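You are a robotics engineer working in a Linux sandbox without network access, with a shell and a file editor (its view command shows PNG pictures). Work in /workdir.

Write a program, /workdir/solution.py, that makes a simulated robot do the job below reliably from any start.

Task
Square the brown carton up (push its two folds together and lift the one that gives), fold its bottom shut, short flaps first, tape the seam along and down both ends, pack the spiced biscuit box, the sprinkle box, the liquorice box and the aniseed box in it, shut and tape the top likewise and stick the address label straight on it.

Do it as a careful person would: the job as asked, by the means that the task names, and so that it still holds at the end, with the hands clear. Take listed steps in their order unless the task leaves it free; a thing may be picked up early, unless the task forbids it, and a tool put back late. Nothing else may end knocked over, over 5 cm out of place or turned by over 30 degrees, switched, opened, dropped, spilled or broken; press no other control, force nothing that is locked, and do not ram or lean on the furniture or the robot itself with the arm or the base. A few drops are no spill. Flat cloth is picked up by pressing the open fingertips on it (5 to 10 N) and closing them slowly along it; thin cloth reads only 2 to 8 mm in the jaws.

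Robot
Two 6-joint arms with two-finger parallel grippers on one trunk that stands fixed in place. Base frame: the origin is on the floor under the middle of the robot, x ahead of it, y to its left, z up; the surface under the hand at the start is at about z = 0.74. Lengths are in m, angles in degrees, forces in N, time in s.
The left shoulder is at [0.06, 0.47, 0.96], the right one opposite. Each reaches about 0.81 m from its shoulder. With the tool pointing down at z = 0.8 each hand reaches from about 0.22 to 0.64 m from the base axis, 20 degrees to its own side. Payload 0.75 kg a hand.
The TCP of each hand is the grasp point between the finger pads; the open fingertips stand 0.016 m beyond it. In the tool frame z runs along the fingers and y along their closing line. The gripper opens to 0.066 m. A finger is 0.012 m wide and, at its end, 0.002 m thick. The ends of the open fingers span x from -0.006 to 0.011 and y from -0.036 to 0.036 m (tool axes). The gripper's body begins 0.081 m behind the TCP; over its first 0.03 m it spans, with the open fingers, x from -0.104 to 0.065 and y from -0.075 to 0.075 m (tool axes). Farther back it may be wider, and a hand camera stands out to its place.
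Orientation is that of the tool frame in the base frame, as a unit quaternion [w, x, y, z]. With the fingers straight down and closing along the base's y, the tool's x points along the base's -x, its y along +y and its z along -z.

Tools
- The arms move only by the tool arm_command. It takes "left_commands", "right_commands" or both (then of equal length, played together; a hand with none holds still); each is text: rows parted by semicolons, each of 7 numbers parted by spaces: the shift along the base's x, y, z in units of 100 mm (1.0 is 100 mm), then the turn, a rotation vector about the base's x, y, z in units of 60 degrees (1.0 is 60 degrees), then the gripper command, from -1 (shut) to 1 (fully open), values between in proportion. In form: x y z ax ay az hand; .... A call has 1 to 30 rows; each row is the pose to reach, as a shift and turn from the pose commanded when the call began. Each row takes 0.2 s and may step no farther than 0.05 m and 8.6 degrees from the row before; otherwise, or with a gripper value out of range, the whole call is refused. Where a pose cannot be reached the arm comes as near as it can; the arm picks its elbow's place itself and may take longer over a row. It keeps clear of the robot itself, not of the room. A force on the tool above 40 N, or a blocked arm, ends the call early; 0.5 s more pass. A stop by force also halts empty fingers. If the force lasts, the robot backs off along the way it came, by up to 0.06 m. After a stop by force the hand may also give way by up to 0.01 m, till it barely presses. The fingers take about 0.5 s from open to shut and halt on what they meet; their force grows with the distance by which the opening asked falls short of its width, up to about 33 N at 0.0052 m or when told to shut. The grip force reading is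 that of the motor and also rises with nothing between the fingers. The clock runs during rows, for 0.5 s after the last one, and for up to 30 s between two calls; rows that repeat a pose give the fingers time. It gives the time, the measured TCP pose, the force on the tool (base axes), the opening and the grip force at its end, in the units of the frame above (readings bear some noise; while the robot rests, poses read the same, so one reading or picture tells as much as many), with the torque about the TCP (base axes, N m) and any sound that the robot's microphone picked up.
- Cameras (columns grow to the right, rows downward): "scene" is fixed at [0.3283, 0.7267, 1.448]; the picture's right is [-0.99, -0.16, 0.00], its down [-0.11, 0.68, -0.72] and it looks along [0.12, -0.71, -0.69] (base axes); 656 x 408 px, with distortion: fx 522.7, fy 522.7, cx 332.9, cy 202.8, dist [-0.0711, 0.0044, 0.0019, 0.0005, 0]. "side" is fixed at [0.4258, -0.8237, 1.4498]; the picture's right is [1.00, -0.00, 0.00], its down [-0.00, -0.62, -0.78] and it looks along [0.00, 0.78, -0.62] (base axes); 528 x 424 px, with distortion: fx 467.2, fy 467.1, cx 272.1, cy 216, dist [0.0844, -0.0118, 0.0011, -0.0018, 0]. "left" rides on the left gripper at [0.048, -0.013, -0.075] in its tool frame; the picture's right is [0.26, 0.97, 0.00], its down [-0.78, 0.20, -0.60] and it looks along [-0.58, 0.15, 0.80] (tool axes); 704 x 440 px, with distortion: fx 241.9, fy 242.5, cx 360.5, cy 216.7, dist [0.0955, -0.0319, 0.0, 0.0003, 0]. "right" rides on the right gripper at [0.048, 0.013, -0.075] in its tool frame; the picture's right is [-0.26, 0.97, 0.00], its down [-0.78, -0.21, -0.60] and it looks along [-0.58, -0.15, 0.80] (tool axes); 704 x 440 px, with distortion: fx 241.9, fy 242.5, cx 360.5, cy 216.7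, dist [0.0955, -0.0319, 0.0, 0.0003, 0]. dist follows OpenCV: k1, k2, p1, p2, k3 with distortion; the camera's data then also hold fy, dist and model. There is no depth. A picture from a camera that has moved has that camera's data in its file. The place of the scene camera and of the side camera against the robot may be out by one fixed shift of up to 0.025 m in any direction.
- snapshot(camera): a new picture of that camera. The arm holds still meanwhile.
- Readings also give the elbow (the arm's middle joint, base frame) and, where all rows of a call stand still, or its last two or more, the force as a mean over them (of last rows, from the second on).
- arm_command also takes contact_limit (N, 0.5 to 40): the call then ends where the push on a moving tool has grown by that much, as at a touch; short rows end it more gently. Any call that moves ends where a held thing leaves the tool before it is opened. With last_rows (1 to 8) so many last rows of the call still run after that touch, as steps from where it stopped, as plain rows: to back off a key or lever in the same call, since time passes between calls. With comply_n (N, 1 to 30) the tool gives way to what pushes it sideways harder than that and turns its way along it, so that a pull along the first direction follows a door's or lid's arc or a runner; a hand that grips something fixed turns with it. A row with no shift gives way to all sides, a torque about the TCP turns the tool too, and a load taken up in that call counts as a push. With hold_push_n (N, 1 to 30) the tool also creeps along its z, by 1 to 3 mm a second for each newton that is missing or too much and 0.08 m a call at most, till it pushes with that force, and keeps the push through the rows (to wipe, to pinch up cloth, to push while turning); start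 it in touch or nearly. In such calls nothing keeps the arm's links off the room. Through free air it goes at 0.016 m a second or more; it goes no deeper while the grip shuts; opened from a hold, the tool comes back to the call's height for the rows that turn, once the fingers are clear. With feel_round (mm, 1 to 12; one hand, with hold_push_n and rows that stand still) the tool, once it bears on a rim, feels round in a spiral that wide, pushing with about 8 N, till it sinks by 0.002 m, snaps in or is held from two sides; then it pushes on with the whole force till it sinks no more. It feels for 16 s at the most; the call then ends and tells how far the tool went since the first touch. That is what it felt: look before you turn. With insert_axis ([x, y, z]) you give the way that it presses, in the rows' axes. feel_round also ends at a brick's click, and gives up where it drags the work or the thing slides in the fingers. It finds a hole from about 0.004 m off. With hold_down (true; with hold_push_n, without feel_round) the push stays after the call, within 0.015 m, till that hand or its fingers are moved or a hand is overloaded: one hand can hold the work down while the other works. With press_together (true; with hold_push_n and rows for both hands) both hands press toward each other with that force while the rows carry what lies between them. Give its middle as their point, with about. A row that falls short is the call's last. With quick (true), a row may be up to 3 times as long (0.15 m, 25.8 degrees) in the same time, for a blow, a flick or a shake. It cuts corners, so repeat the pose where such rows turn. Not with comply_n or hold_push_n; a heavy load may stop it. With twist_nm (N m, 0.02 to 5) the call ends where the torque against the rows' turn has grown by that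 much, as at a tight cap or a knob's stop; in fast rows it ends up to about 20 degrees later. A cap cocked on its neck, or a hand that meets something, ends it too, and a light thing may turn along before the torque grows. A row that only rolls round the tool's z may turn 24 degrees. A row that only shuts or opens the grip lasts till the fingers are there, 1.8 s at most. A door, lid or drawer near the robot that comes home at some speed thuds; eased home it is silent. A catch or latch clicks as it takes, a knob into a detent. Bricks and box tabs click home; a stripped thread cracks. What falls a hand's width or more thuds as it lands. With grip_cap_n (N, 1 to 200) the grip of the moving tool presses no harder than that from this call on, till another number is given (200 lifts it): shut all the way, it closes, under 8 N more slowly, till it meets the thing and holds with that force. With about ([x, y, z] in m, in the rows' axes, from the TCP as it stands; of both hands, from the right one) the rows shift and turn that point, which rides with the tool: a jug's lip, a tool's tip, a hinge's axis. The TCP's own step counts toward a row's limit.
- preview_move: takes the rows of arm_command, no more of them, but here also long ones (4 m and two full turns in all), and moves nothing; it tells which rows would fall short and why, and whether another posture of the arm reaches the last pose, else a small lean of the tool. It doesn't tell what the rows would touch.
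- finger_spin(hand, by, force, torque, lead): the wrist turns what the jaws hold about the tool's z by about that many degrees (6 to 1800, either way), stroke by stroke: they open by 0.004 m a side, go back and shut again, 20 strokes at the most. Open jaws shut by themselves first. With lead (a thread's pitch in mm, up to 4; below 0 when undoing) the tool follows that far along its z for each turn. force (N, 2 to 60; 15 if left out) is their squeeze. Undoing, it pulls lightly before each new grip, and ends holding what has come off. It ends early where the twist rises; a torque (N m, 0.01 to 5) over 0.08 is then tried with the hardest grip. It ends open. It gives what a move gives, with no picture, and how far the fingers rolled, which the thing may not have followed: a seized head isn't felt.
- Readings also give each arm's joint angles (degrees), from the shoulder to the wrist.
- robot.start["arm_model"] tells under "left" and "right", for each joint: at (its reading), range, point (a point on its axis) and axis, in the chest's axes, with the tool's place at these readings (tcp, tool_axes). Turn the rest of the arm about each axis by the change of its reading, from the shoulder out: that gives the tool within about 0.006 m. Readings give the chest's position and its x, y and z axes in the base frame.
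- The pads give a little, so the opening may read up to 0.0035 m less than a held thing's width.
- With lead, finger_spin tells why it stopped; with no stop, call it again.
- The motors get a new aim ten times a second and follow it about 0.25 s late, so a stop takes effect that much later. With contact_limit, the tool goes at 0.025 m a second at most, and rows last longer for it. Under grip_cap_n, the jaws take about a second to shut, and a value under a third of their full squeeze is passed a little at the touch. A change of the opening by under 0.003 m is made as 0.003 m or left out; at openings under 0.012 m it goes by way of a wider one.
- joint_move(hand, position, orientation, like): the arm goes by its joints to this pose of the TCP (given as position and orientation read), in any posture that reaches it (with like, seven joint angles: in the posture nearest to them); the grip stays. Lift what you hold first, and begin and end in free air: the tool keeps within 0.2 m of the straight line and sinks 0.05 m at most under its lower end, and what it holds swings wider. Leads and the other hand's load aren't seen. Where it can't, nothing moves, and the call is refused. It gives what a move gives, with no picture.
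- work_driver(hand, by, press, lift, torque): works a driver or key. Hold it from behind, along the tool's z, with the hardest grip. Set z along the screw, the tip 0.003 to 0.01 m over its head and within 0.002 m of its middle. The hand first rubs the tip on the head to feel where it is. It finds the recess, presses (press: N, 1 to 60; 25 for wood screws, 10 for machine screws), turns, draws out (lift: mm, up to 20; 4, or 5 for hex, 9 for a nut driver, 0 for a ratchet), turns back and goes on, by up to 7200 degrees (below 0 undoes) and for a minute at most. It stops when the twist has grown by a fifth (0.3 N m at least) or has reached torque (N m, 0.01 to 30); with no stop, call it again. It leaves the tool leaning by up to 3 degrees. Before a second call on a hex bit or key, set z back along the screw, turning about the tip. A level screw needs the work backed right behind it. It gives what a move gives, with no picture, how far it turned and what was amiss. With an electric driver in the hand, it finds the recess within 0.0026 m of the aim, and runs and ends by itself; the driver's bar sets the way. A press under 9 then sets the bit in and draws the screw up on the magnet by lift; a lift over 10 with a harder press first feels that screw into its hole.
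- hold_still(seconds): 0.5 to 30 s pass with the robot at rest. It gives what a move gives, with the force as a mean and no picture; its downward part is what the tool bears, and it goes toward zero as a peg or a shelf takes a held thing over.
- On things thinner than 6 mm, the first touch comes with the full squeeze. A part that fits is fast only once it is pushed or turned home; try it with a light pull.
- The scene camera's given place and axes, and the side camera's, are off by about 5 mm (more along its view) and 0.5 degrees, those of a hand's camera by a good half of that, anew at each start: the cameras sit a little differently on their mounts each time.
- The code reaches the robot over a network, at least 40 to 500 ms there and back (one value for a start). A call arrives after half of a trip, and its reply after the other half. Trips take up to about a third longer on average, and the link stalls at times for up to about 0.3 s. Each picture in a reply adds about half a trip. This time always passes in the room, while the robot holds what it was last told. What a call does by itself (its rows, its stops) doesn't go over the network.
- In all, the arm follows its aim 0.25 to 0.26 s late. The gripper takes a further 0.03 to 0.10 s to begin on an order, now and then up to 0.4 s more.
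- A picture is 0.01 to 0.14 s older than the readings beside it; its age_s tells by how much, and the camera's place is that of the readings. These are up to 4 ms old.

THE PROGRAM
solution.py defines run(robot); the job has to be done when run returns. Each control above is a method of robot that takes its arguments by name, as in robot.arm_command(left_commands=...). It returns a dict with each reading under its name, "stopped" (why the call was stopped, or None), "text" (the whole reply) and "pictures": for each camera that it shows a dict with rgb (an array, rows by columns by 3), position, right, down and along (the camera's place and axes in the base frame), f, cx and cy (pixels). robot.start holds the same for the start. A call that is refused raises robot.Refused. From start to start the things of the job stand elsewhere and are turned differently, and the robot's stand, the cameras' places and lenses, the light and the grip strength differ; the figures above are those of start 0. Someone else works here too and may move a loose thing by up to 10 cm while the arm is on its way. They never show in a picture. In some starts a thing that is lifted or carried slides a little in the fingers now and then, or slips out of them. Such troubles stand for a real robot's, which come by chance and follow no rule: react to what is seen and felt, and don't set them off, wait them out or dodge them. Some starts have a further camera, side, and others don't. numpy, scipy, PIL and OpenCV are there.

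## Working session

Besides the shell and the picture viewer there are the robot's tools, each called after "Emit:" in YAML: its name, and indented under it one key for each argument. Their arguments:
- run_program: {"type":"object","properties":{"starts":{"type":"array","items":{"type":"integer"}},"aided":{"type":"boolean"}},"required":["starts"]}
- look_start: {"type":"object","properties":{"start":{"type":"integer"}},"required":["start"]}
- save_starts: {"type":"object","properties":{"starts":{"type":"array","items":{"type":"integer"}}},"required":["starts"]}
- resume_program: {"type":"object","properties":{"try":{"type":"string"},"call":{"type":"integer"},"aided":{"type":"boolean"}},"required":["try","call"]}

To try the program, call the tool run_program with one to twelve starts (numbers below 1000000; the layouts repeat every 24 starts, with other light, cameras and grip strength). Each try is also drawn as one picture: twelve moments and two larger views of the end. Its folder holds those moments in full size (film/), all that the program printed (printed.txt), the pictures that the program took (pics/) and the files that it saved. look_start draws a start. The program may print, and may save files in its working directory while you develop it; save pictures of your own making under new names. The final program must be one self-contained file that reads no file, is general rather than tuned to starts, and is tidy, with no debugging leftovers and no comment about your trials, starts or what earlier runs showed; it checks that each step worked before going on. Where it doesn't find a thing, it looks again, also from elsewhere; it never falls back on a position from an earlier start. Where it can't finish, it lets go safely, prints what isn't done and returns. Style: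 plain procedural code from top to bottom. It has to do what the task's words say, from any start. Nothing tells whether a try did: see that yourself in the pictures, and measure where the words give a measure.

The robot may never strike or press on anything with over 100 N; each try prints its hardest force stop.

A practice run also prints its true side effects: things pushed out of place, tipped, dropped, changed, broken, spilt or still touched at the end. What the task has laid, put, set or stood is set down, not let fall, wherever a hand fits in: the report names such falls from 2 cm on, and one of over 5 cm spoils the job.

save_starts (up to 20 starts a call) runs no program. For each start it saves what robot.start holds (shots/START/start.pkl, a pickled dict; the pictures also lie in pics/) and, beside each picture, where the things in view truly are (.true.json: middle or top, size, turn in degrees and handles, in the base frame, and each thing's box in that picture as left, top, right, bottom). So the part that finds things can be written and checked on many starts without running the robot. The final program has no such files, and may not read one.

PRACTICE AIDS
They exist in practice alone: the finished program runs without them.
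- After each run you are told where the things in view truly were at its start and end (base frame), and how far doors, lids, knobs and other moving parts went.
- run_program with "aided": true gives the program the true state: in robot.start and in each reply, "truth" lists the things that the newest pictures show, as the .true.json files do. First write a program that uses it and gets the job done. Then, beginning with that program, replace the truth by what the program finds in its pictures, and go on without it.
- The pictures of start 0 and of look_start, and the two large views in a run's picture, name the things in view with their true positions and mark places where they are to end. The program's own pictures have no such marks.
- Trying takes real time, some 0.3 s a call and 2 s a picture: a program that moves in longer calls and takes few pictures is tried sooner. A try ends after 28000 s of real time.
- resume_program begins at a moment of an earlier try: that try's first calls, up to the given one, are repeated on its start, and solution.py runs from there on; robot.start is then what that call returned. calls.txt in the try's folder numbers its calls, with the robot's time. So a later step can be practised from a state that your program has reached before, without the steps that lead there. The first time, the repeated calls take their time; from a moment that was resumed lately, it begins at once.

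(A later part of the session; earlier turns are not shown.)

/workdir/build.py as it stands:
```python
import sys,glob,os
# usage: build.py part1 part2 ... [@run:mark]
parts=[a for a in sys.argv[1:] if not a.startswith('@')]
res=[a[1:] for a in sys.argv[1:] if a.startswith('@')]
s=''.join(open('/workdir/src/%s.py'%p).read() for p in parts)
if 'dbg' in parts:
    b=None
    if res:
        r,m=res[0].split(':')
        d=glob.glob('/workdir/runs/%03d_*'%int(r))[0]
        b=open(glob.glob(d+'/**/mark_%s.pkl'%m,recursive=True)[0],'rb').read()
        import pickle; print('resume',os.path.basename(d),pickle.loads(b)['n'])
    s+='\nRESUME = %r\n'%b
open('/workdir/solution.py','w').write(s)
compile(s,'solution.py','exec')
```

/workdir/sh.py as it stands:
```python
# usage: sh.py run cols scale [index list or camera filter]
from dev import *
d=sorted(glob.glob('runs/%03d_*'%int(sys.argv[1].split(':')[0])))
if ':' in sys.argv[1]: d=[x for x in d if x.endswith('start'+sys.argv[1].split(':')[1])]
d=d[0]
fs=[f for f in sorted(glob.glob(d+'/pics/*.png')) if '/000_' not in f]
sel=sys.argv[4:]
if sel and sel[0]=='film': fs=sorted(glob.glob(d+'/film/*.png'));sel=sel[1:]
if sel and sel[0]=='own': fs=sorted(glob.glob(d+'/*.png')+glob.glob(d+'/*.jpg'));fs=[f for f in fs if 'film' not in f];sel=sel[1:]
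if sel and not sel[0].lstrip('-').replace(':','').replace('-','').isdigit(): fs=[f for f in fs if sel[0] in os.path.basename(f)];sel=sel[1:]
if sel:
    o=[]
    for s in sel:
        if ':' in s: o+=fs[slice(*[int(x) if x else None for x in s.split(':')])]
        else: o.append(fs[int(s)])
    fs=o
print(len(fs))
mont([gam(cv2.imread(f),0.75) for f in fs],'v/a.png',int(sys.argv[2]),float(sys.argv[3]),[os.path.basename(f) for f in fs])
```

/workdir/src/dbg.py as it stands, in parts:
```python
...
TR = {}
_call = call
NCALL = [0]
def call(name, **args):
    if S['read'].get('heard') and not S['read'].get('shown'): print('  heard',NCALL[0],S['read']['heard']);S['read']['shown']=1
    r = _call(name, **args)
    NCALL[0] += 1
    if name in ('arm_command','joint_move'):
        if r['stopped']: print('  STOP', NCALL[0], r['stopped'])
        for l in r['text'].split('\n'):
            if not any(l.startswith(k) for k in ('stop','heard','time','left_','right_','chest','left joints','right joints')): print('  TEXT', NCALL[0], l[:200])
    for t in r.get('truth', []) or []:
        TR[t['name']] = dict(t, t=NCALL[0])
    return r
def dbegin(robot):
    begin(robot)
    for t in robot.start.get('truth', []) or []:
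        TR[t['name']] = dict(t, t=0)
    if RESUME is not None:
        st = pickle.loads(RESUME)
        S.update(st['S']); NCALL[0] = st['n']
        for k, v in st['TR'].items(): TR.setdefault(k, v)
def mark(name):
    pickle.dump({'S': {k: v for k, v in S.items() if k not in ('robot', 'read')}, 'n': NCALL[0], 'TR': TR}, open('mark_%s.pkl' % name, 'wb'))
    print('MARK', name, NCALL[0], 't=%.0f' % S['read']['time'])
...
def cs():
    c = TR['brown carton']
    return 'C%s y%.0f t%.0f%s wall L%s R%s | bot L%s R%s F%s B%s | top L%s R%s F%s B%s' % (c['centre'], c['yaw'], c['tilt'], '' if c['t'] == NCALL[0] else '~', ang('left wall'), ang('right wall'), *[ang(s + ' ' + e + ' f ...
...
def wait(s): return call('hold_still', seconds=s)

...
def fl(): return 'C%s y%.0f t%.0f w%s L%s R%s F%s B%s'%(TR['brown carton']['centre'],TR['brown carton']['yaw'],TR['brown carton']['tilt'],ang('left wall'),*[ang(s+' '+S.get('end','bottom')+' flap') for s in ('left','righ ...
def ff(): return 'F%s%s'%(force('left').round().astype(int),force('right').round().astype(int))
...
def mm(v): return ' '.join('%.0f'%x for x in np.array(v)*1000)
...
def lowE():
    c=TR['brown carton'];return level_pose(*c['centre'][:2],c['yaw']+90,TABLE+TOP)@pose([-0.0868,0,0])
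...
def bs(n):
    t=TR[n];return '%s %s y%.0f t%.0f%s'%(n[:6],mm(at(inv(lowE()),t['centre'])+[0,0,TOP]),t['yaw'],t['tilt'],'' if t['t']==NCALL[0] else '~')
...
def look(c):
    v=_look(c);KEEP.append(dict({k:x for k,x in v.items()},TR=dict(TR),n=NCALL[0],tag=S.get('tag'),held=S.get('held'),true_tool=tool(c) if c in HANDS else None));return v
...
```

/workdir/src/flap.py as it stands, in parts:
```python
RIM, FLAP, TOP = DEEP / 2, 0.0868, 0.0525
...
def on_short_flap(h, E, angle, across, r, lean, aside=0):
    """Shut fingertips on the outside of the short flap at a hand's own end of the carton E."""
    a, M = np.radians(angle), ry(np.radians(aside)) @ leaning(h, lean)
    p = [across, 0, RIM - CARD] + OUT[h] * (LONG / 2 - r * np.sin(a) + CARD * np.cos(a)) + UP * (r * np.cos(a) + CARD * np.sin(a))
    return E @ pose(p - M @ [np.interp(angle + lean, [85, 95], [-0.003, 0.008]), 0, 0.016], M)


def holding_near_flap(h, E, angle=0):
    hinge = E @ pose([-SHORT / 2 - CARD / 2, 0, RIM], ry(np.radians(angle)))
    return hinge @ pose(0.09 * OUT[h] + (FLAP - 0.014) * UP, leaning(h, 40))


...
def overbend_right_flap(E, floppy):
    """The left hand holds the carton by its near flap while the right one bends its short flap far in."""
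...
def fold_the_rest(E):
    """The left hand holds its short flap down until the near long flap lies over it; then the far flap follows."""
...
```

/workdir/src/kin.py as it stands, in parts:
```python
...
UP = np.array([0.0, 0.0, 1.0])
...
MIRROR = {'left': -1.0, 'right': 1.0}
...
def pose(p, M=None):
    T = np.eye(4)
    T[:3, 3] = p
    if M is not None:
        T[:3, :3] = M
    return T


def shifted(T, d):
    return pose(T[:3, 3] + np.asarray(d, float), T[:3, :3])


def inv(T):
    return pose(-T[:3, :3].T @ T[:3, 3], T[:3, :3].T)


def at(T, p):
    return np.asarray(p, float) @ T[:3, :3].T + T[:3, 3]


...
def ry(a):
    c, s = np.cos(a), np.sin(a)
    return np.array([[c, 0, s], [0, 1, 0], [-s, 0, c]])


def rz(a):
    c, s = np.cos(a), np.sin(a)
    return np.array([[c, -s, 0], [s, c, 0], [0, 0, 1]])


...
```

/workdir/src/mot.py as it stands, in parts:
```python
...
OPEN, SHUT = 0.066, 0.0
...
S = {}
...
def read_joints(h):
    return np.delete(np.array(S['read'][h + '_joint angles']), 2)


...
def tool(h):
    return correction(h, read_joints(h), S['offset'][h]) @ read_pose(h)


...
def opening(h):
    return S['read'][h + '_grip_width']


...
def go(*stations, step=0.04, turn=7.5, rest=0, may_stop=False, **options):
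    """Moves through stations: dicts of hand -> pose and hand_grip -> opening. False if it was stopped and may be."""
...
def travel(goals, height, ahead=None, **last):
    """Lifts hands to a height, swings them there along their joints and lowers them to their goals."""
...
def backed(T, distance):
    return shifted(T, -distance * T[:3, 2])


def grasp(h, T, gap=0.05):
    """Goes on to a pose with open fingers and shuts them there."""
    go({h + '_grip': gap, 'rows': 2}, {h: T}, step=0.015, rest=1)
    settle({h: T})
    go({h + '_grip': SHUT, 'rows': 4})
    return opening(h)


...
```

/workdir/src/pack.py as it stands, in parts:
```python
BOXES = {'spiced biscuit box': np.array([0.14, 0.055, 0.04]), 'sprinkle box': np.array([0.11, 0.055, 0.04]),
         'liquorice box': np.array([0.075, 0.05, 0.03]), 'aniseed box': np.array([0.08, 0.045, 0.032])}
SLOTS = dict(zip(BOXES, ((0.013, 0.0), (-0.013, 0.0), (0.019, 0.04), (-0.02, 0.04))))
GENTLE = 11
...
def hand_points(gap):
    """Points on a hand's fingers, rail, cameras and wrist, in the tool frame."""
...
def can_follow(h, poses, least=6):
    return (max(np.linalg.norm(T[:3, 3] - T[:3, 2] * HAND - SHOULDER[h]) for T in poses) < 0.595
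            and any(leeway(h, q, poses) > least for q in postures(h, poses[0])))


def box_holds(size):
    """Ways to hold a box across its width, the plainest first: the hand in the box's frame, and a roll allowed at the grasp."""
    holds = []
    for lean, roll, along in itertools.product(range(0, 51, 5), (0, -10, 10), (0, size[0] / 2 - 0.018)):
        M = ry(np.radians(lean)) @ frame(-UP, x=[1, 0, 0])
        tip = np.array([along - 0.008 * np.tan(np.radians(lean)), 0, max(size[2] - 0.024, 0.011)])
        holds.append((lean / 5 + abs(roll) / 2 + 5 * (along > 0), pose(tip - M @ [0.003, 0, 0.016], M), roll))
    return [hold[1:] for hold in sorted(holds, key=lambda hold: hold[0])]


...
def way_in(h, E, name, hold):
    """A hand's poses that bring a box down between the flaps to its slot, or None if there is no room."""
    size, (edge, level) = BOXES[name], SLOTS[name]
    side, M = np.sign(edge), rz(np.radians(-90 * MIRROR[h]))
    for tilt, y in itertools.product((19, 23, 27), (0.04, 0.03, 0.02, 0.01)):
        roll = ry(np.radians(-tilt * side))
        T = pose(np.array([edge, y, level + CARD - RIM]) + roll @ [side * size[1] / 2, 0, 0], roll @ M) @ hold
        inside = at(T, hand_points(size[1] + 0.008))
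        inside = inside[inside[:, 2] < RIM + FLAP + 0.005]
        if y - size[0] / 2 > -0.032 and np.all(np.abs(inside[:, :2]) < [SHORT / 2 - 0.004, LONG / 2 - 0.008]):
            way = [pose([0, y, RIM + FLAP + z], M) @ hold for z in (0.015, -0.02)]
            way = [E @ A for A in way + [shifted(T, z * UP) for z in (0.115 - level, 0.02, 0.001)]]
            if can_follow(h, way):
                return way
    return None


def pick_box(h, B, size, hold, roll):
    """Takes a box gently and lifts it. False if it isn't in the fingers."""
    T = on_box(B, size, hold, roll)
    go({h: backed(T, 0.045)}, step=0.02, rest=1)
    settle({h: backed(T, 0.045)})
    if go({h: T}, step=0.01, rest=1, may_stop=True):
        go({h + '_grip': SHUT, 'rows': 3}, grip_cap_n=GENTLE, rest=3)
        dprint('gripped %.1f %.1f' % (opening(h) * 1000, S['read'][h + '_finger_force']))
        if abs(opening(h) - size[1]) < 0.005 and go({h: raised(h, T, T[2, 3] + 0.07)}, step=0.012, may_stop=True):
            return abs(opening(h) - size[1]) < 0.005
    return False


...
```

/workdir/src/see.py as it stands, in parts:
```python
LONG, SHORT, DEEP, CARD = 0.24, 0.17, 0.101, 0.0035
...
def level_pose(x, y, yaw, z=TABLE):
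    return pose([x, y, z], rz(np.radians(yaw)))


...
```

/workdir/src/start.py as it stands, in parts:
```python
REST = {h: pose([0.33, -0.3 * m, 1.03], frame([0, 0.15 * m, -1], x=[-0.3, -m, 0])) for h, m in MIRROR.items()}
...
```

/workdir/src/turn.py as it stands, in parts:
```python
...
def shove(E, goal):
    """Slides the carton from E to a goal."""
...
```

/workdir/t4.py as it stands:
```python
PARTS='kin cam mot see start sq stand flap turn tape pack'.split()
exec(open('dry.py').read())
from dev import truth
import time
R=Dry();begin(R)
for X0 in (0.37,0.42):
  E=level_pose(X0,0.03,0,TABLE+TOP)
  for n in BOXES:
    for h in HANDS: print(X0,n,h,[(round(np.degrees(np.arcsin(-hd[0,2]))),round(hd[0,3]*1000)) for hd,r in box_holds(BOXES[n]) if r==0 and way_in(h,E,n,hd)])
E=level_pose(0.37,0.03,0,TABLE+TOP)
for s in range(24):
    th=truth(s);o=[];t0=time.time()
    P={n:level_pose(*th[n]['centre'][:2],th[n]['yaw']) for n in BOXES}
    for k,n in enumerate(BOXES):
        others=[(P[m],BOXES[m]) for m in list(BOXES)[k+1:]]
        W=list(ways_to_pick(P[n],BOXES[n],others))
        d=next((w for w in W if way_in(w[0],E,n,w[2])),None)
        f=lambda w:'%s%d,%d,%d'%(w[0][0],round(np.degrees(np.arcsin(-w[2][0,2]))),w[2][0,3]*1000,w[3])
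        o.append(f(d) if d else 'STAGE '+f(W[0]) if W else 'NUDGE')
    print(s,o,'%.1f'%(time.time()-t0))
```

```bash
cd /workdir; python3 - <<'EOF'
s=open('src/pack.py').read()
a=s.index("    size, (edge, level) = BOXES[name], SLOTS[name]");b=s.index("def pick_box")
s=s[:a]+'''    size, (edge, level) = BOXES[name], SLOTS[name]
    side, M = np.sign(edge), rz(np.radians(-90 * MIRROR[h]))
    for y in (0.04, 0.03, 0.02, 0.01):
        fits = []
        for tilt in range(19, 32, 2):
            roll = ry(np.radians(-tilt * side))
            T = pose(np.array([edge, y, level + CARD - RIM]) + roll @ [side * size[1] / 2, 0, 0], roll @ M) @ hold
            inside = at(T, hand_points(size[1] + 0.008))
            room = [SHORT / 2, LONG / 2] - np.abs(inside[inside[:, 2] < RIM + FLAP + 0.005, :2]).max(0)
            fits.append((min(room[0], 0.008) if room[1] > 0.008 else 0, -tilt, T))
        room, _, T = max(fits)
        way = [pose([0, y, RIM + FLAP + z], M) @ hold for z in (0.015, -0.02)]
        way = [E @ A for A in way + [shifted(T, z * UP) for z in (0.115 - level, 0.02, 0.001)]]
        if room > 0.004 and y - size[0] / 2 > -0.032 and can_follow(h, way):
            return way
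    return None


'''+s[b:]
s=s.replace("((0.013, 0.0), (-0.013, 0.0), (0.019, 0.04), (-0.02, 0.04))","((0.023, 0.0), (-0.02, 0.0), (0.024, 0.04), (-0.022, 0.04))").replace("max(size[2] - 0.024, 0.011)","max(size[2] - 0.022, 0.011)")
open('src/pack.py','w').write(s)
EOF
python3 t4.py | head -16
cat > src/e3.py <<'EOF'
def run(robot):
    global dprint
    dbegin(robot);S['end']='top'
    dprint=lambda s:print(s,fl(),ff())
    E=lowE()
    overbend_right_flap(E,False)
    E=lowE()
    fold_the_rest(E)
    travel(REST,1.05);mark('shut');print(*[bs(n) for n in BOXES],cs())
    E=lowE();shove(E,level_pose(0.385,-0.10,46,E[2,3]));travel(REST,1.05);mark('shoved');print(*[bs(n) for n in BOXES],cs())
EOF
python3 build.py kin cam mot see dbg start sq stand flap turn tape pack e3 @86:packed
```

```text
0.37 spiced biscuit box left [(0, -3), (5, -2)]
0.37 spiced biscuit box right [(25, 0), (30, 1), (10, 50), (15, 51), (20, 52)]
0.37 sprinkle box left [(0, -3), (5, -2), (10, -2)]
0.37 sprinkle box right [(20, 0), (25, 0), (30, 1), (15, 36), (20, 37), (25, 37)]
0.37 liquorice box left [(0, -3), (5, -2), (10, -2), (15, -1), (20, 0), (0, 16), (25, 0), (5, 17), (10, 18)]
0.37 liquorice box right [(15, -1), (20, 0), (25, 0), (30, 1), (10, 18), (35, 1), (15, 19), (20, 19), (25, 20), (30, 20), (35, 21)]
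0.37 aniseed box left [(0, -3), (5, -2), (10, -2), (15, -1), (20, 0), (0, 19), (25, 0), (5, 20), (10, 20)]
0.37 aniseed box right [(15, -1), (20, 0), (25, 0), (30, 1), (10, 20), (35, 1), (15, 21), (20, 22), (25, 22), (30, 23)]
0.42 spiced biscuit box left [(0, -3), (5, -2)]
0.42 spiced biscuit box right [(20, 52)]
0.42 sprinkle box left [(0, -3), (5, -2), (10, -2)]
0.42 sprinkle box right [(25, 37)]
0.42 liquorice box left [(0, -3), (5, -2), (10, -2), (15, -1), (20, 0), (0, 16), (25, 0), (5, 17), (10, 18)]
0.42 liquorice box right [(25, 0), (30, 1), (35, 1), (20, 19), (25, 20), (30, 20), (35, 21)]
0.42 aniseed box left [(0, -3), (5, -2), (10, -2), (15, -1), (20, 0), (0, 19), (25, 0), (5, 20), (10, 20)]
0.42 aniseed box right [(30, 1), (35, 1), (20, 22), (25, 22), (30, 23)]
resume 086_start18 277
```

Emit:
resume_program:
  try: "086_start18"
  call: 277
  aided: true

```text
start 18: the program crashed; ended at 693 s after 26 calls; force stops 0; side effects: none; picture: runs/087_start18/film.png
truly, at the start (base frame, m): brown carton middle [0.45, 0.035, 0.742], turned -90.0 degrees; spiced biscuit box middle [0.371, 0.256, 0.76], turned 163.0 degrees; brown carton inside top [0.405, 0.035, 0.828], turned -90.0 degrees; sprinkle box middle [0.468, 0.392, 0.76], turned 17.0 degrees; liquorice box middle [0.609, 0.355, 0.755], turned 0.0 degrees; aniseed box middle [0.637, 0.107, 0.756], turned -41.0 degrees; address label middle [0.665, -0.32, 0.815], turned -90.0 degrees; brown carton front bottom flap middle [0.356, 0.035, 0.742], turned to 0.0 degrees (shut 90.0, open 0.0); brown carton back bottom flap middle [0.356, -0.135, 0.752], turned to 0.0 degrees (shut 90.0, open 0.0); brown carton left bottom flap middle [0.36, 0.07, 0.749], turned to 0.0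 degrees (shut 90.0, open 0.0); brown carton right bottom flap middle [0.36, -0.17, 0.745], turned to -0.0 degrees (shut 90.0, open 0.0); brown carton back wall middle [0.45, -0.135, 0.752], turned to 178.0 degrees (shut 90.0, open 0.0); brown carton left wall middle [0.45, 0.07, 0.749], turned to 2.0 degrees (shut 90.0, open 0.0); brown carton right wall middle [0.45, -0.17, 0.745], turned to 2.0 degrees (shut 90.0, open 0.0); brown carton left top flap middle [0.54, 0.07, 0.749], turned to 0.0 degrees (shut 90.0, open 0.0); brown carton front top flap middle [0.544, 0.035, 0.742], turned to 0.0 degrees (shut 90.0, open 0.0)
truly, at the end (base frame, m): brown carton middle [0.563, 0.108, 0.792], turned -88.0 degrees; spiced biscuit box middle [0.512, 0.143, 0.767], turned 93.0 degrees; sprinkle box middle [0.426, 0.145, 0.767], turned 91.0 degrees; liquorice box middle [0.519, 0.164, 0.802], turned 97.0 degrees; aniseed box middle [0.43, 0.151, 0.803], turned 89.0 degrees; address label middle [0.665, -0.32, 0.815], turned -90.0 degrees; brown carton right wall middle [0.48, -0.017, 0.792], turned to 89.8 degrees (shut 90.0, open 0.0); brown carton left wall middle [0.472, 0.227, 0.792], turned to 89.8 degrees (shut 90.0, open 0.0); brown carton right top flap middle [0.48, -0.015, 0.882], turned to 2.6 degrees (shut 90.0, open 0.0); brown carton left bottom flap middle [0.474, 0.183, 0.745], turned to 89.7 degrees (shut 90.0, open 0.0); brown carton right bottom flap middle [0.478, 0.026, 0.745], turned to 89.7 degrees (shut 90.0, open 0.0); brown carton back wall middle [0.389, 0.102, 0.792], turned to 90.2 degrees (shut 90.0, open 0.0); brown carton left top flap middle [0.473, 0.189, 0.86], turned to 61.4 degrees (shut 90.0, open 0.0); brown carton back top flap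 middle [0.388, 0.102, 0.886], turned to -1.5 degrees (shut 90.0, open 0.0); brown carton back bottom flap middle [0.432, 0.103, 0.742], turned to 90.0 degrees (shut 90.0, open 0.0); brown carton front top flap middle [0.562, 0.108, 0.886], turned to 1.0 degrees (shut 90.0, open 0.0)
truly, parts that move: brown carton front bottom flap turns from 90 (shut) to 0 (open) degrees: 0 at the start, 0 to 90.2 on the way, 90 at the end; brown carton back bottom flap turns from 90 (shut) to 0 (open) degrees: 0 at the start, 0 to 90.2 on the way, 90 at the end; brown carton left bottom flap turns from 90 (shut) to 0 (open) degrees: 0 at the start, 0 to 89.9 on the way, 89.7 at the end; brown carton right bottom flap turns from 90 (shut) to 0 (open) degrees: -0 at the start, -0 to 89.9 on the way, 89.7 at the end; brown carton back wall turns from 90 (shut) to 0 (open) degrees: 178 at the start, 90.2 to 178 on the way, 90.2 at the end; brown carton left wall turns from 90 (shut) to 0 (open) degrees: 2 at the start, 2 to 89.8 on the way, 89.8 at the end; brown carton right wall turns from 90 (shut) to 0 (open) degrees: 2 at the start, 2 to 89.8 on the way, 89.8 at the end; brown carton left top flap turns from 90 (shut) to 0 (open) degrees: 0 at the start, 0 to 102.9 on the way, 61.4 at the end
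R90 C[0.472, 0.12, 0.792] y-91 t90 w90 L33 R-0.3 F1.0 B1.9 F[ 2 -2  5][-4 -6  0]
Rmax C[0.472, 0.12, 0.792] y-91 t90 w90 L33 R0.6 F1.0 B1.9 F[ 2 -2  3][-4 -4 26]
Rrest C[0.472, 0.12, 0.792] y-91 t90 w90 L33 R0.3 F1.0 B1.4 F[ 4 -4 -2][ 5  6 -1]
L C[0.55, 0.084, 0.792] y-96 t90 w90 L103 R0.3 F1.0 B-1.7 F[-2 -4 27][-1 -2  1]
near C[0.559, 0.098, 0.792] y-91 t90 w90 L103 R15 F1.0 B0.6 F[-1 -2 27][-8 -4 22]
far C[0.559, 0.098, 0.792] y-91 t90 w90 L103 R16 F1.0 B-0.9 F[ 2 -1 21][-7 -1 22]
both C[0.563, 0.106, 0.792] y-89 t90 w90 L103 R2.6 F1.0 B-0.2 F[ 6 -5 16][-6 -5 16]
rest C[0.563, 0.108, 0.792] y-88 t90 w90 L61 R2.6 F1.0 B-1.5 F[-6  2  0][ 4  5 -2]
MARK shut 302 t=689
spiced 37 37 27 y93 t0 sprink -49 42 27 y91 t0 liquor 45 58 62 y97 t0 anisee -45 48 63 y89 t0 C[0.563, 0.108, 0.792] y-88 t90 wall L90 R90~ | bot L90 R90~ F90 B90 | top L61 R2.6 F1.0 B-1.5
  TEXT 303 left hand out of reach, approached as far as the arm can: row 17 (row 17: joint 2 at its end (1 is at the shoulder); short by 0.01 m and 1.0 degrees)
Traceback (most recent call last):
  File "solution.py", line 1223, in run
    E=lowE();shove(E,level_pose(0.385,-0.10,46,E[2,3]));travel(REST,1.05);mark('shoved');print(*[bs(n) for n in BOXES],cs())
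             ~~~~~^^^^^^^^^^^^^^^^^^^^^^^^^^^^^^^^^^^^^
  File "solution.py", line 915, in shove
    travel(on_corners(E, 0.05), E[2, 3] + 0.15, {h: [s[h] for s in way] for h in HANDS}, left_grip=OPEN, right_grip=OPEN)
    ~~~~~~^^^^^^^^^^^^^^^^^^^^^^^^^^^^^^^^^^^^^^^^^^^^^^^^^^^^^^^^^^^^^^^^^^^^^^^^^^^^^^^^^^^^^^^^^^^^^^^^^^^^^^^^^^^^^^^
  File "solution.py", line 351, in travel
    go(up, *[dict(station, step=0.05, turn=8.5) for station in way], dict(goals, step=0.025, **last), rest=1)
    ~~^^^^^^^^^^^^^^^^^^^^^^^^^^^^^^^^^^^^^^^^^^^^^^^^^^^^^^^^^^^^^^^^^^^^^^^^^^^^^^^^^^^^^^^^^^^^^^^^^^^^^^^
  File "solution.py", line 301, in go
    raise RuntimeError('a move was cut short: %s' % (S['read']['stopped'] or 'out of reach'))
RuntimeError: a move was cut short: out of reach
```

```bash
cd /workdir; cat runs/087_start18/calls.txt | tail -28 | cut -c1-150 | head -12; python3 sh.py 87 3 0.8 film 0:6
```

```text
276 617.0 s snapshot
277 620.1 s arm_command
278 623.4 s arm_command
279 625.7 s arm_command
280 626.9 s arm_command
281 628.1 s arm_command
282 630.1 s arm_command
283 633.9 s arm_command
284 636.9 s arm_command
285 639.9 s arm_command
286 642.0 s arm_command
287 645.3 s arm_command
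6
```

View /workdir/v/a.png

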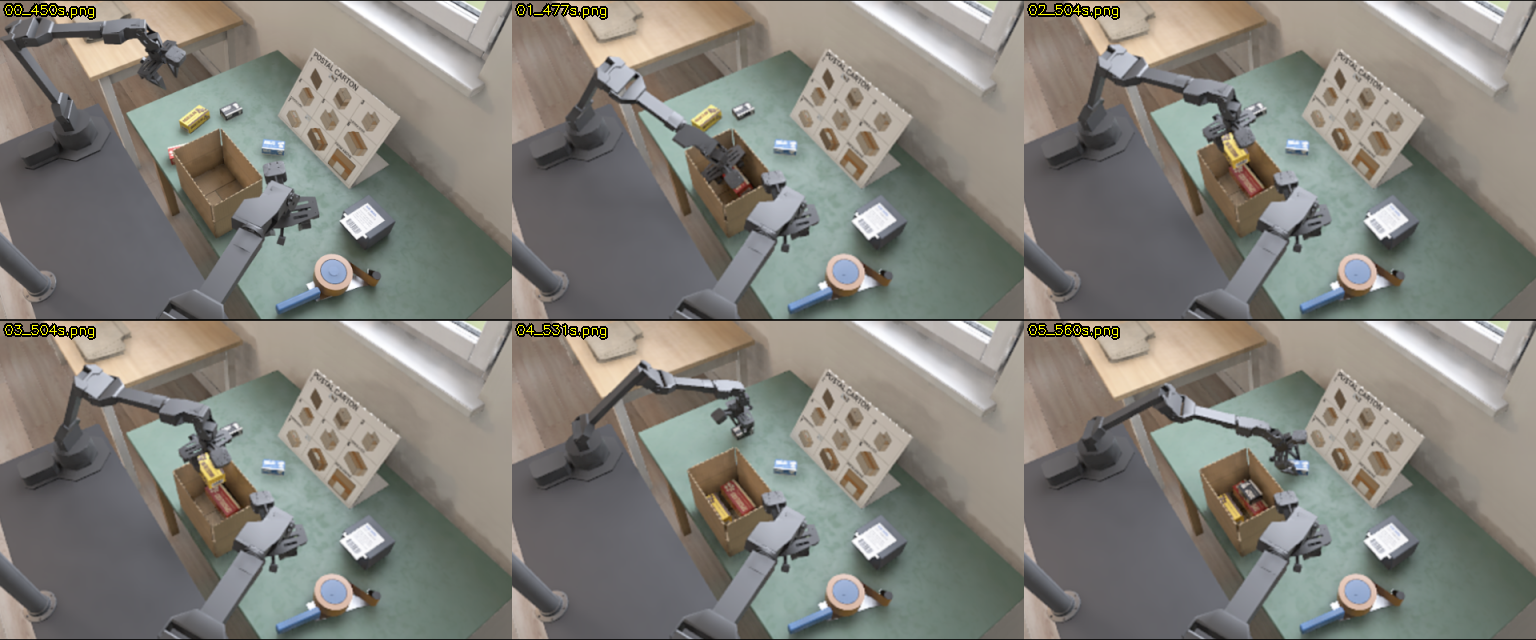

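```bash
cd /workdir; python3 sh.py 87 3 0.8 film 6:12
```

```text
6
```

View /workdir/v/a.png

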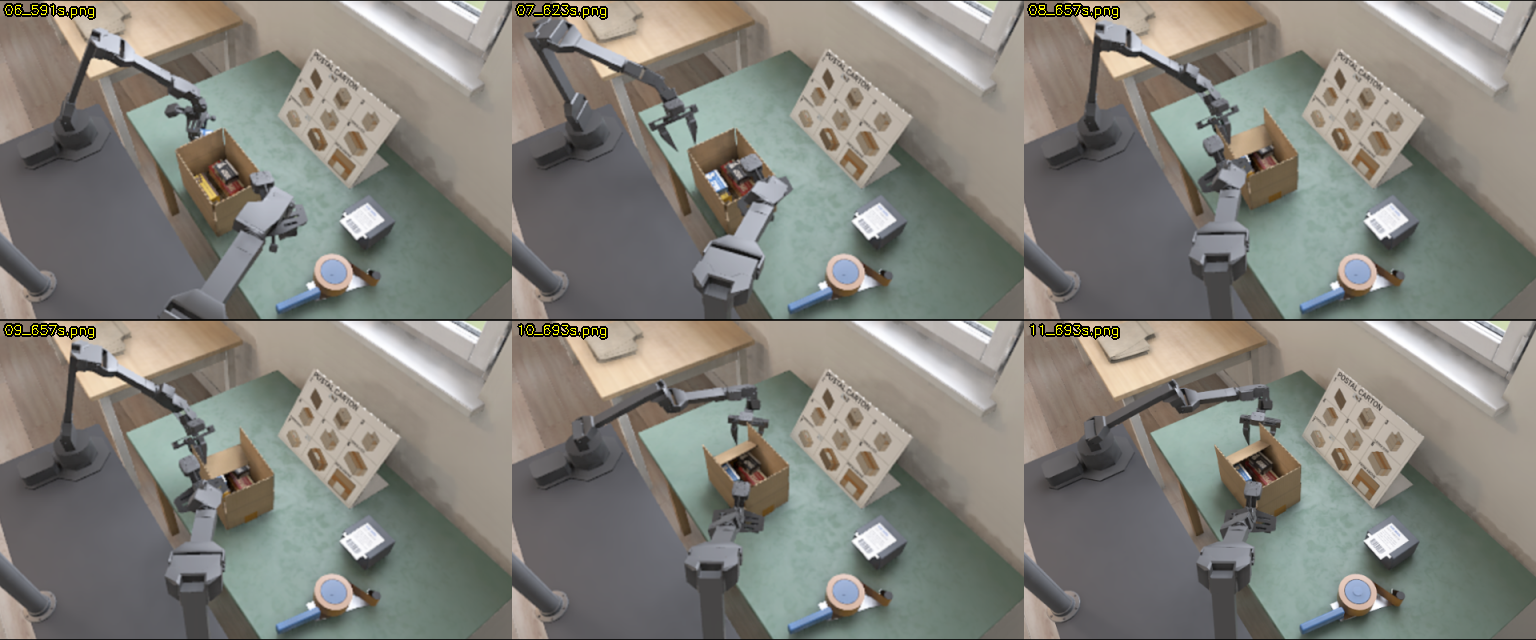

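```bash
cd /workdir; cat > src/e3.py <<'EOF'
def run(robot):
    global dprint
    dbegin(robot);S['end']='top'
    dprint=lambda s:print(s,fl(),ff(),'%.1f %.1f'%(opening('left')*1000,S['read']['left_finger_force']),mm(at(inv(lowE()),at(tool('left'),[0,0,0.016]))),'|',mm(at(inv(lowE()),at(tool('right'),[0,0,0.016]))))
    E=lowE()
    hold, high = holding_near_flap('left', E), E[2, 3] + RIM + FLAP + 0.04
    deep = [on_short_flap('right', E, a, 0, np.interp(a, [90, 150], [0.068, 0.06]), np.interp(a, [60, 175], [25, -12])) for a in range(-25, 166, 10)]
    travel({'left': backed(hold, 0.05), 'right': deep[0]}, high, {'left': [hold], 'right': deep}, right_grip=SHUT);dprint('a')
    grasp('left', hold);dprint('g');look('left')
    for T in deep[:8]:
        go({'right':T},step=0.012);dprint('')
    look('left')
EOF
python3 build.py kin cam mot see dbg start sq stand flap turn tape pack e3 @86:packed
```

```text
resume 086_start18 277
```

Emit:
resume_program:
  try: "086_start18"
  call: 277
  aided: true

```text
start 18: the program ran to its end; ended at 637 s after 14 calls; force stops 0; side effects: parcel back top is still touched; parcel right top is still touched; parcel left top is still touched; picture: runs/088_start18/film.png
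truly, at the start (base frame, m): brown carton middle [0.45, 0.035, 0.742], turned -90.0 degrees; spiced biscuit box middle [0.371, 0.256, 0.76], turned 163.0 degrees; brown carton inside top [0.405, 0.035, 0.828], turned -90.0 degrees; sprinkle box middle [0.468, 0.392, 0.76], turned 17.0 degrees; liquorice box middle [0.609, 0.355, 0.755], turned 0.0 degrees; aniseed box middle [0.637, 0.107, 0.756], turned -41.0 degrees; address label middle [0.665, -0.32, 0.815], turned -90.0 degrees; brown carton front bottom flap middle [0.356, 0.035, 0.742], turned to 0.0 degrees (shut 90.0, open 0.0); brown carton back bottom flap middle [0.356, -0.135, 0.752], turned to 0.0 degrees (shut 90.0, open 0.0); brown carton left bottom flap middle [0.36, 0.07, 0.749], turned to 0.0 degrees (shut 90.0, open 0.0); brown carton right bottom flap middle [0.36, -0.17, 0.745], turned to -0.0 degrees (shut 90.0, open 0.0); brown carton back wall middle [0.45, -0.135, 0.752], turned to 178.0 degrees (shut 90.0, open 0.0); brown carton left wall middle [0.45, 0.07, 0.749], turned to 2.0 degrees (shut 90.0, open 0.0); brown carton right wall middle [0.45, -0.17, 0.745], turned to 2.0 degrees (shut 90.0, open 0.0); brown carton left top flap middle [0.54, 0.07, 0.749], turned to 0.0 degrees (shut 90.0, open 0.0); brown carton front top flap middle [0.544, 0.035, 0.742], turned to 0.0 degrees (shut 90.0, open 0.0)
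truly, at the end (base frame, m): brown carton middle [0.467, 0.031, 0.792], turned -91.0 degrees; spiced biscuit box middle [0.419, 0.072, 0.767], turned 91.0 degrees; sprinkle box middle [0.335, 0.073, 0.767], turned 90.0 degrees; liquorice box middle [0.423, 0.074, 0.802], turned 92.0 degrees; aniseed box middle [0.339, 0.074, 0.803], turned 89.0 degrees; address label middle [0.665, -0.32, 0.815], turned -90.0 degrees; brown carton right top flap middle [0.379, -0.065, 0.874], turned to 36.1 degrees (shut 90.0, open 0.0); brown carton left top flap middle [0.381, 0.155, 0.882], turned to -2.8 degrees (shut 90.0, open 0.0); brown carton back top flap middle [0.294, 0.032, 0.886], turned to 1.2 degrees (shut 90.0, open 0.0); brown carton right wall middle [0.379, -0.091, 0.792], turned to 89.8 degrees (shut 90.0, open 0.0); brown carton front top flap middle [0.466, 0.031, 0.886], turned to 1.0 degrees (shut 90.0, open 0.0); brown carton left wall middle [0.381, 0.153, 0.792], turned to 89.8 degrees (shut 90.0, open 0.0); brown carton back wall middle [0.293, 0.032, 0.792], turned to 90.2 degrees (shut 90.0, open 0.0); brown carton right bottom flap middle [0.379, -0.047, 0.745], turned to 89.8 degrees (shut 90.0, open 0.0); brown carton left bottom flap middle [0.381, 0.11, 0.745], turned to 89.8 degrees (shut 90.0, open 0.0); blue tape gun middle [0.459, -0.394, 0.769], turned -10.0 degrees
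truly, parts that move: brown carton front bottom flap turns from 90 (shut) to 0 (open) degrees: 0 at the start, 0 to 0 on the way, 0 at the end; brown carton back bottom flap turns from 90 (shut) to 0 (open) degrees: 0 at the start, 0 to 0 on the way, 0 at the end; brown carton left bottom flap turns from 90 (shut) to 0 (open) degrees: 0 at the start, 0 to 89.8 on the way, 89.8 at the end; brown carton right bottom flap turns from 90 (shut) to 0 (open) degrees: -0 at the start, -0 to 89.9 on the way, 89.8 at the end; brown carton back wall turns from 90 (shut) to 0 (open) degrees: 178 at the start, 90.2 to 178 on the way, 90.2 at the end; brown carton left wall turns from 90 (shut) to 0 (open) degrees: 2 at the start, 2 to 89.8 on the way, 89.8 at the end; brown carton right wall turns from 90 (shut) to 0 (open) degrees: 2 at the start, 2 to 89.8 on the way, 89.8 at the end; brown carton left top flap turns from 90 (shut) to 0 (open) degrees: 0 at the start, -2.8 to 0 on the way, -2.8 at the end
a C[0.466, 0.03, 0.792] y-91 t90 w90 L-0.0 R0.0 F1.0 B0.2 F[ 0 -1  2][1 0 2] 56.2 0.1 -90 112 149 | 0 -156 109
g C[0.466, 0.03, 0.792] y-91 t90 w90 L-2.8 R0.0 F1.0 B1.3 F[-4  3  4][0 0 1] 2.5 33.0 -86 80 110 | -1 -156 108
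 C[0.466, 0.03, 0.792] y-91 t90 w90 L-2.8 R0.0 F1.0 B1.3 F[-4  4  4][0 1 1] 2.5 33.1 -86 80 110 | -1 -156 108
 C[0.466, 0.03, 0.792] y-91 t90 w90 L-2.8 R0.0 F1.0 B1.3 F[-4  4  5][-5 -4 -1] 2.5 33.0 -86 80 110 | -0 -146 112
 C[0.466, 0.03, 0.792] y-91 t90 w90 L-2.8 R0.0 F1.0 B1.3 F[-4  3  3][-3 -4  0] 2.5 32.6 -86 80 110 | -1 -135 115
 C[0.466, 0.03, 0.792] y-91 t90 w90 L-2.8 R2.4 F1.0 B1.3 F[-4  3  4][-3 -5  0] 2.5 32.9 -86 80 110 | 1 -125 115
 C[0.466, 0.03, 0.792] y-91 t90 w90 L-2.8 R10 F1.0 B1.3 F[-4  3  5][-4 -7  0] 2.5 33.5 -86 80 110 | 4 -116 113
 C[0.466, 0.03, 0.792] y-91 t90 w90 L-2.8 R17 F1.0 B1.3 F[-4  5  4][-4 -9  2] 2.5 32.8 -86 80 110 | 9 -107 110
 C[0.466, 0.03, 0.792] y-91 t90 w90 L-2.8 R27 F1.0 B1.2 F[-5  3  4][-1 -7  0] 2.5 32.7 -86 80 110 | 9 -97 106
 C[0.467, 0.031, 0.792] y-91 t90 w90 L-2.8 R36 F1.0 B1.2 F[-4  3  4][-3 -8  3] 2.5 32.8 -87 79 110 | 9 -88 101
```

```bash
cd /workdir; python3 - <<'EOF'
s=open('src/dbg.py').read()
s=s.replace("""        TR[t['name']] = dict(t, t=NCALL[0])
    return r""","""        o = TR.get(t['name'])
        if o and t['name'] in WATCH and np.linalg.norm(np.subtract(o['centre'], t['centre'])) > 0.012: print('  MOVED', o['t'], NCALL[0], t['name'][:14], o['centre'], t['centre'], o['yaw'], t['yaw'])
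        TR[t['name']] = dict(t, t=NCALL[0])
    return r""").replace("NCALL = [0]\n","NCALL = [0]\nWATCH = []\n")
open('src/dbg.py','w').write(s)
EOF
cat > src/e3.py <<'EOF'
def run(robot):
    global dprint
    dbegin(robot);S['end']='top';WATCH.append('brown carton')
    dprint=lambda s:print(s,NCALL[0],fl(),ff(),'%.0f %.0f'%(opening('left')*1000,opening('right')*1000))
    E=lowE()
    overbend_right_flap(E,False)
    E=lowE()
    fold_the_rest(E)
    travel(REST,1.05);mark('shut');print(*[bs(n) for n in BOXES],cs())
EOF
python3 build.py kin cam mot see dbg start sq stand flap turn tape pack e3 @86:packed
```

```text
resume 086_start18 277
```

Emit:
resume_program:
  try: "086_start18"
  call: 277
  aided: true

```text
start 18: the program ran to its end; ended at 689 s after 25 calls; force stops 0; side effects: none; picture: runs/089_start18/film.png
truly, at the start (base frame, m): brown carton middle [0.45, 0.035, 0.742], turned -90.0 degrees; spiced biscuit box middle [0.371, 0.256, 0.76], turned 163.0 degrees; brown carton inside top [0.405, 0.035, 0.828], turned -90.0 degrees; sprinkle box middle [0.468, 0.392, 0.76], turned 17.0 degrees; liquorice box middle [0.609, 0.355, 0.755], turned 0.0 degrees; aniseed box middle [0.637, 0.107, 0.756], turned -41.0 degrees; address label middle [0.665, -0.32, 0.815], turned -90.0 degrees; brown carton front bottom flap middle [0.356, 0.035, 0.742], turned to 0.0 degrees (shut 90.0, open 0.0); brown carton back bottom flap middle [0.356, -0.135, 0.752], turned to 0.0 degrees (shut 90.0, open 0.0); brown carton left bottom flap middle [0.36, 0.07, 0.749], turned to 0.0 degrees (shut 90.0, open 0.0); brown carton right bottom flap middle [0.36, -0.17, 0.745], turned to -0.0 degrees (shut 90.0, open 0.0); brown carton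 back wall middle [0.45, -0.135, 0.752], turned to 178.0 degrees (shut 90.0, open 0.0); brown carton left wall middle [0.45, 0.07, 0.749], turned to 2.0 degrees (shut 90.0, open 0.0); brown carton right wall middle [0.45, -0.17, 0.745], turned to 2.0 degrees (shut 90.0, open 0.0); brown carton left top flap middle [0.54, 0.07, 0.749], turned to 0.0 degrees (shut 90.0, open 0.0); brown carton front top flap middle [0.544, 0.035, 0.742], turned to 0.0 degrees (shut 90.0, open 0.0)
truly, at the end (base frame, m): brown carton middle [0.563, 0.108, 0.792], turned -88.0 degrees; spiced biscuit box middle [0.512, 0.143, 0.767], turned 93.0 degrees; brown carton inside top [0.476, 0.105, 0.748], turned -88.0 degrees; sprinkle box middle [0.426, 0.146, 0.767], turned 91.0 degrees; liquorice box middle [0.519, 0.164, 0.802], turned 97.0 degrees; aniseed box middle [0.43, 0.151, 0.803], turned 89.0 degrees; address label middle [0.665, -0.32, 0.815], turned -90.0 degrees; brown carton left top flap middle [0.473, 0.189, 0.86], turned to 61.4 degrees (shut 90.0, open 0.0); brown carton back top flap middle [0.388, 0.102, 0.886], turned to -1.5 degrees (shut 90.0, open 0.0); brown carton left wall middle [0.472, 0.227, 0.792], turned to 89.8 degrees (shut 90.0, open 0.0); brown carton back wall middle [0.389, 0.102, 0.792], turned to 90.2 degrees (shut 90.0, open 0.0); blue tape gun middle [0.459, -0.394, 0.769], turned -10.0 degrees; brown carton left bottom flap middle [0.474, 0.184, 0.745], turned to 89.7 degrees (shut 90.0, open 0.0); brown carton front top flap middle [0.562, 0.108, 0.886], turned to 1.0 degrees (shut 90.0, open 0.0); brown carton back bottom flap middle [0.432, 0.103, 0.742], turned to 90.0 degrees (shut 90.0, open 0.0); brown carton right top flap middle [0.48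, -0.015, 0.882], turned to 2.6 degrees (shut 90.0, open 0.0)
truly, parts that move: brown carton front bottom flap turns from 90 (shut) to 0 (open) degrees: 0 at the start, 0 to 90 on the way, 90 at the end; brown carton back bottom flap turns from 90 (shut) to 0 (open) degrees: 0 at the start, 0 to 90.1 on the way, 90 at the end; brown carton left bottom flap turns from 90 (shut) to 0 (open) degrees: 0 at the start, 0 to 89.8 on the way, 89.7 at the end; brown carton right bottom flap turns from 90 (shut) to 0 (open) degrees: -0 at the start, -0 to 89.9 on the way, 89.7 at the end; brown carton back wall turns from 90 (shut) to 0 (open) degrees: 178 at the start, 90.2 to 178 on the way, 90.2 at the end; brown carton left wall turns from 90 (shut) to 0 (open) degrees: 2 at the start, 2 to 89.8 on the way, 89.8 at the end; brown carton right wall turns from 90 (shut) to 0 (open) degrees: 2 at the start, 2 to 89.8 on the way, 89.8 at the end; brown carton left top flap turns from 90 (shut) to 0 (open) degrees: 0 at the start, 0 to 102.9 on the way, 61.4 at the end
  MOVED 280 281 brown carton [0.466, 0.03, 0.793] [0.448, 0.05, 0.794] -91.0 -109.0
  MOVED 281 282 brown carton [0.448, 0.05, 0.794] [0.472, 0.12, 0.792] -109.0 -91.0
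R90 283 C[0.472, 0.12, 0.792] y-91 t90 w90 L33 R-0.3 F1.0 B1.9 F[ 2 -2  5][-4 -6  0] 2 0
Rmax 284 C[0.472, 0.12, 0.792] y-91 t90 w90 L33 R0.6 F1.0 B1.9 F[ 2 -2  3][-4 -4 26] 2 0
Rrest 286 C[0.472, 0.12, 0.792] y-91 t90 w90 L33 R0.3 F1.0 B1.4 F[ 4 -4 -2][ 5  6 -1] 40 0
  MOVED 286 287 brown carton [0.472, 0.12, 0.792] [0.518, 0.108, 0.792] -91.0 -113.0
  MOVED 291 292 brown carton [0.518, 0.108, 0.792] [0.55, 0.084, 0.792] -113.0 -96.0
L 292 C[0.55, 0.084, 0.792] y-96 t90 w90 L103 R0.3 F1.0 B-1.7 F[-2 -4 27][-1 -2  1] 0 0
  MOVED 292 293 brown carton [0.55, 0.084, 0.792] [0.559, 0.098, 0.792] -96.0 -91.0
near 293 C[0.559, 0.098, 0.792] y-91 t90 w90 L103 R15 F1.0 B0.6 F[-1 -2 27][-8 -4 22] 0 0
far 296 C[0.559, 0.098, 0.792] y-91 t90 w90 L103 R16 F1.0 B-0.9 F[ 2 -1 21][-7 -1 22] 0 0
both 300 C[0.563, 0.106, 0.792] y-89 t90 w90 L103 R2.6 F1.0 B-0.1 F[ 4 -4 16][-8 -8 16] 0 0
rest 301 C[0.563, 0.108, 0.792] y-88 t90 w90 L61 R2.6 F1.0 B-1.5 F[-5  1  0][ 5  7 -2] 0 0
MARK shut 302 t=689
spiced 37 37 27 y93 t0 sprink -49 43 27 y91 t0 liquor 45 58 62 y97 t0 anisee -45 48 63 y89 t0 C[0.563, 0.108, 0.792] y-88 t90 wall L90 R90~ | bot L90 R90~ F90~ B90 | top L61 R2.6 F1.0 B-1.5
```

```bash
cd /workdir; for r in 087 088 089; do grep -E '^(27[7-9]|28[0-4]) ' runs/${r}_start18/calls.txt | tr '\n' '|'; echo; done; ls runs/089_start18 runs/089_start18/film; diff <(sed -n '/^def overbend/,/^def fold/p' src/flap.py) /dev/null | head -12
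```

```text
277 620.1 s arm_command|278 623.4 s arm_command|279 625.7 s arm_command|280 626.9 s arm_command|281 628.1 s arm_command|282 630.1 s arm_command|283 633.9 s arm_command|284 636.9 s arm_command|
277 620.1 s arm_command|278 623.3 s arm_command|279 625.5 s arm_command|280 626.8 s arm_command|281 628.6 s arm_command|282 628.8 s snapshot|283 629.9 s arm_command|284 630.9 s arm_command|
277 620.1 s arm_command|278 623.4 s arm_command|279 625.7 s arm_command|280 626.9 s arm_command|281 628.1 s arm_command|282 630.1 s arm_command|283 633.9 s arm_command|284 636.9 s arm_command|
runs/089_start18:
calls.txt
film
film.png
mark_shut.pkl
printed.txt
solution.py

runs/089_start18/film:
00_617s.png
01_617s.png
02_650s.png
03_650s.png
04_650s.png
05_650s.png
06_685s.png
07_685s.png
08_685s.png
09_685s.png
10_689s.png
11_689s.png
1,26d0
< def overbend_right_flap(E, floppy):
<     """The left hand holds the carton by its near flap while the right one bends its short flap far in."""
<     hold, high = holding_near_flap('left', E), E[2, 3] + RIM + FLAP + 0.04
<     deep = [on_short_flap('right', E, a, 0, np.interp(a, [90, 150], [0.068, 0.06]), np.interp(a, [60, 175], [25, -12]))
<             for a in range(-25, 166, 10)]
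<     square = on_short_flap('right', E, 2, 0.05, 0.06, 25)
<     outside = shifted(square, E[:3, :3] @ OUT['right'] * 0.05)
<     travel({'left': backed(hold, 0.05), 'right': outside if floppy else deep[0]}, high, {'left': [hold], 'right': deep}, right_grip=SHUT)
<     grasp('left', hold)
<     if floppy:
<         first = [on_short_flap('right', E, a, -0.066, 0.068, 25, 20) for a in range(-25, 76, 10)]
```

```bash
cd /workdir; cat > src/e3.py <<'EOF'
def run(robot):
    dbegin(robot);S['end']='top'
    for k in range(4):
        print(S['read']['time'],fl(),ff(),opening('left'),mm(tool('left')[:3,3]),mm(tool('right')[:3,3]),read_joints('left'))
        if k in (0,3): look('left');look('side')
        wait(0.5)
EOF
python3 build.py kin cam mot see dbg start sq stand flap turn tape pack e3 @86:packed
```

```text
resume 086_start18 277
```

Emit:
resume_program:
  try: "089_start18"
  call: 281
  aided: true

```text
start 18: the program ran to its end; ended at 635 s after 8 calls; force stops 0; side effects: parcel left top is still touched; picture: runs/090_start18/film.png
truly, at the start (base frame, m): brown carton middle [0.45, 0.035, 0.742], turned -90.0 degrees; spiced biscuit box middle [0.371, 0.256, 0.76], turned 163.0 degrees; brown carton inside top [0.405, 0.035, 0.828], turned -90.0 degrees; sprinkle box middle [0.468, 0.392, 0.76], turned 17.0 degrees; liquorice box middle [0.609, 0.355, 0.755], turned 0.0 degrees; aniseed box middle [0.637, 0.107, 0.756], turned -41.0 degrees; address label middle [0.665, -0.32, 0.815], turned -90.0 degrees; brown carton front bottom flap middle [0.356, 0.035, 0.742], turned to 0.0 degrees (shut 90.0, open 0.0); brown carton back bottom flap middle [0.356, -0.135, 0.752], turned to 0.0 degrees (shut 90.0, open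 0.0); brown carton left bottom flap middle [0.36, 0.07, 0.749], turned to 0.0 degrees (shut 90.0, open 0.0); brown carton right bottom flap middle [0.36, -0.17, 0.745], turned to -0.0 degrees (shut 90.0, open 0.0); brown carton back wall middle [0.45, -0.135, 0.752], turned to 178.0 degrees (shut 90.0, open 0.0); brown carton left wall middle [0.45, 0.07, 0.749], turned to 2.0 degrees (shut 90.0, open 0.0); brown carton right wall middle [0.45, -0.17, 0.745], turned to 2.0 degrees (shut 90.0, open 0.0); brown carton left top flap middle [0.54, 0.07, 0.749], turned to 0.0 degrees (shut 90.0, open 0.0); brown carton front top flap middle [0.544, 0.035, 0.742], turned to 0.0 degrees (shut 90.0, open 0.0)
truly, at the end (base frame, m): brown carton middle [0.442, 0.056, 0.792], turned -115.0 degrees; spiced biscuit box middle [0.415, 0.111, 0.767], turned 66.0 degrees; sprinkle box middle [0.338, 0.151, 0.767], turned 66.0 degrees; liquorice box middle [0.427, 0.131, 0.802], turned 69.0 degrees; aniseed box middle [0.343, 0.154, 0.803], turned 64.0 degrees; address label middle [0.665, -0.32, 0.815], turned -90.0 degrees; brown carton back top flap middle [0.284, 0.128, 0.886], turned to 0.2 degrees (shut 90.0, open 0.0); brown carton back wall middle [0.283, 0.128, 0.792], turned to 90.2 degrees (shut 90.0, open 0.0); brown carton left top flap middle [0.401, 0.176, 0.87], turned to 43.7 degrees (shut 90.0, open 0.0); brown carton right top flap middle [0.312, -0.019, 0.882], turned to -0.3 degrees (shut 90.0, open 0.0); brown carton back bottom flap middle [0.323, 0.11, 0.742], turned to 90.0 degrees (shut 90.0, open 0.0); brown carton front top flap middle [0.441, 0.057, 0.886], turned to 1.0 degrees (shut 90.0, open 0.0); brown carton left wall middle [0.413, 0.203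, 0.792], turned to 89.8 degrees (shut 90.0, open 0.0); brown carton left bottom flap middle [0.395, 0.164, 0.745], turned to 89.8 degrees (shut 90.0, open 0.0); brown carton right wall middle [0.312, -0.018, 0.792], turned to 89.8 degrees (shut 90.0, open 0.0); brown carton front bottom flap middle [0.402, 0.074, 0.742], turned to 90.0 degrees (shut 90.0, open 0.0)
truly, parts that move: brown carton front bottom flap turns from 90 (shut) to 0 (open) degrees: 0 at the start, 0 to 90 on the way, 90 at the end; brown carton back bottom flap turns from 90 (shut) to 0 (open) degrees: 0 at the start, 0 to 90.1 on the way, 90 at the end; brown carton left bottom flap turns from 90 (shut) to 0 (open) degrees: 0 at the start, 0 to 89.8 on the way, 89.8 at the end; brown carton right bottom flap turns from 90 (shut) to 0 (open) degrees: -0 at the start, -0 to 89.9 on the way, 89.8 at the end; brown carton back wall turns from 90 (shut) to 0 (open) degrees: 178 at the start, 90.2 to 178 on the way, 90.2 at the end; brown carton left wall turns from 90 (shut) to 0 (open) degrees: 2 at the start, 2 to 89.8 on the way, 89.8 at the end; brown carton right wall turns from 90 (shut) to 0 (open) degrees: 2 at the start, 2 to 89.8 on the way, 89.8 at the end; brown carton left top flap turns from 90 (shut) to 0 (open) degrees: 0 at the start, 0 to 59.5 on the way, 43.7 at the end
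628.1 C[0.448, 0.05, 0.794] y-109 t90 w90~ L60~ R0.0~ F1.0~ B0.2~ F[ 0 -2  3][ 0 -1  3] 0.05 297 134 895 376 -131 915 [ 43.    7.7 123.4  50.3  35.2 -89.7]
630.3 C[0.442, 0.056, 0.792] y-115 t90 w90 L44 R-0.3 F1.0 B0.2 F[ 0 -4  5][ 0 -1  2] 0.05 300 137 892 376 -131 914 [ 42.5   7.9 123.6  49.9  35.1 -89.5]
631.5 C[0.442, 0.056, 0.792] y-115 t90 w90 L44 R-0.3 F1.0 B0.2 F[ 1 -4  5][ 0 -1  0] 0.05 300 137 892 376 -131 914 [ 42.5   7.9 123.6  49.9  35.1 -89.5]
632.8 C[0.442, 0.056, 0.792] y-115 t90 w90 L44 R-0.3 F1.0 B0.2 F[ 1 -2  4][-1  0  1] 0.05 300 137 892 376 -131 914 [ 42.5   7.9 123.6  49.9  35.  -89.5]
```

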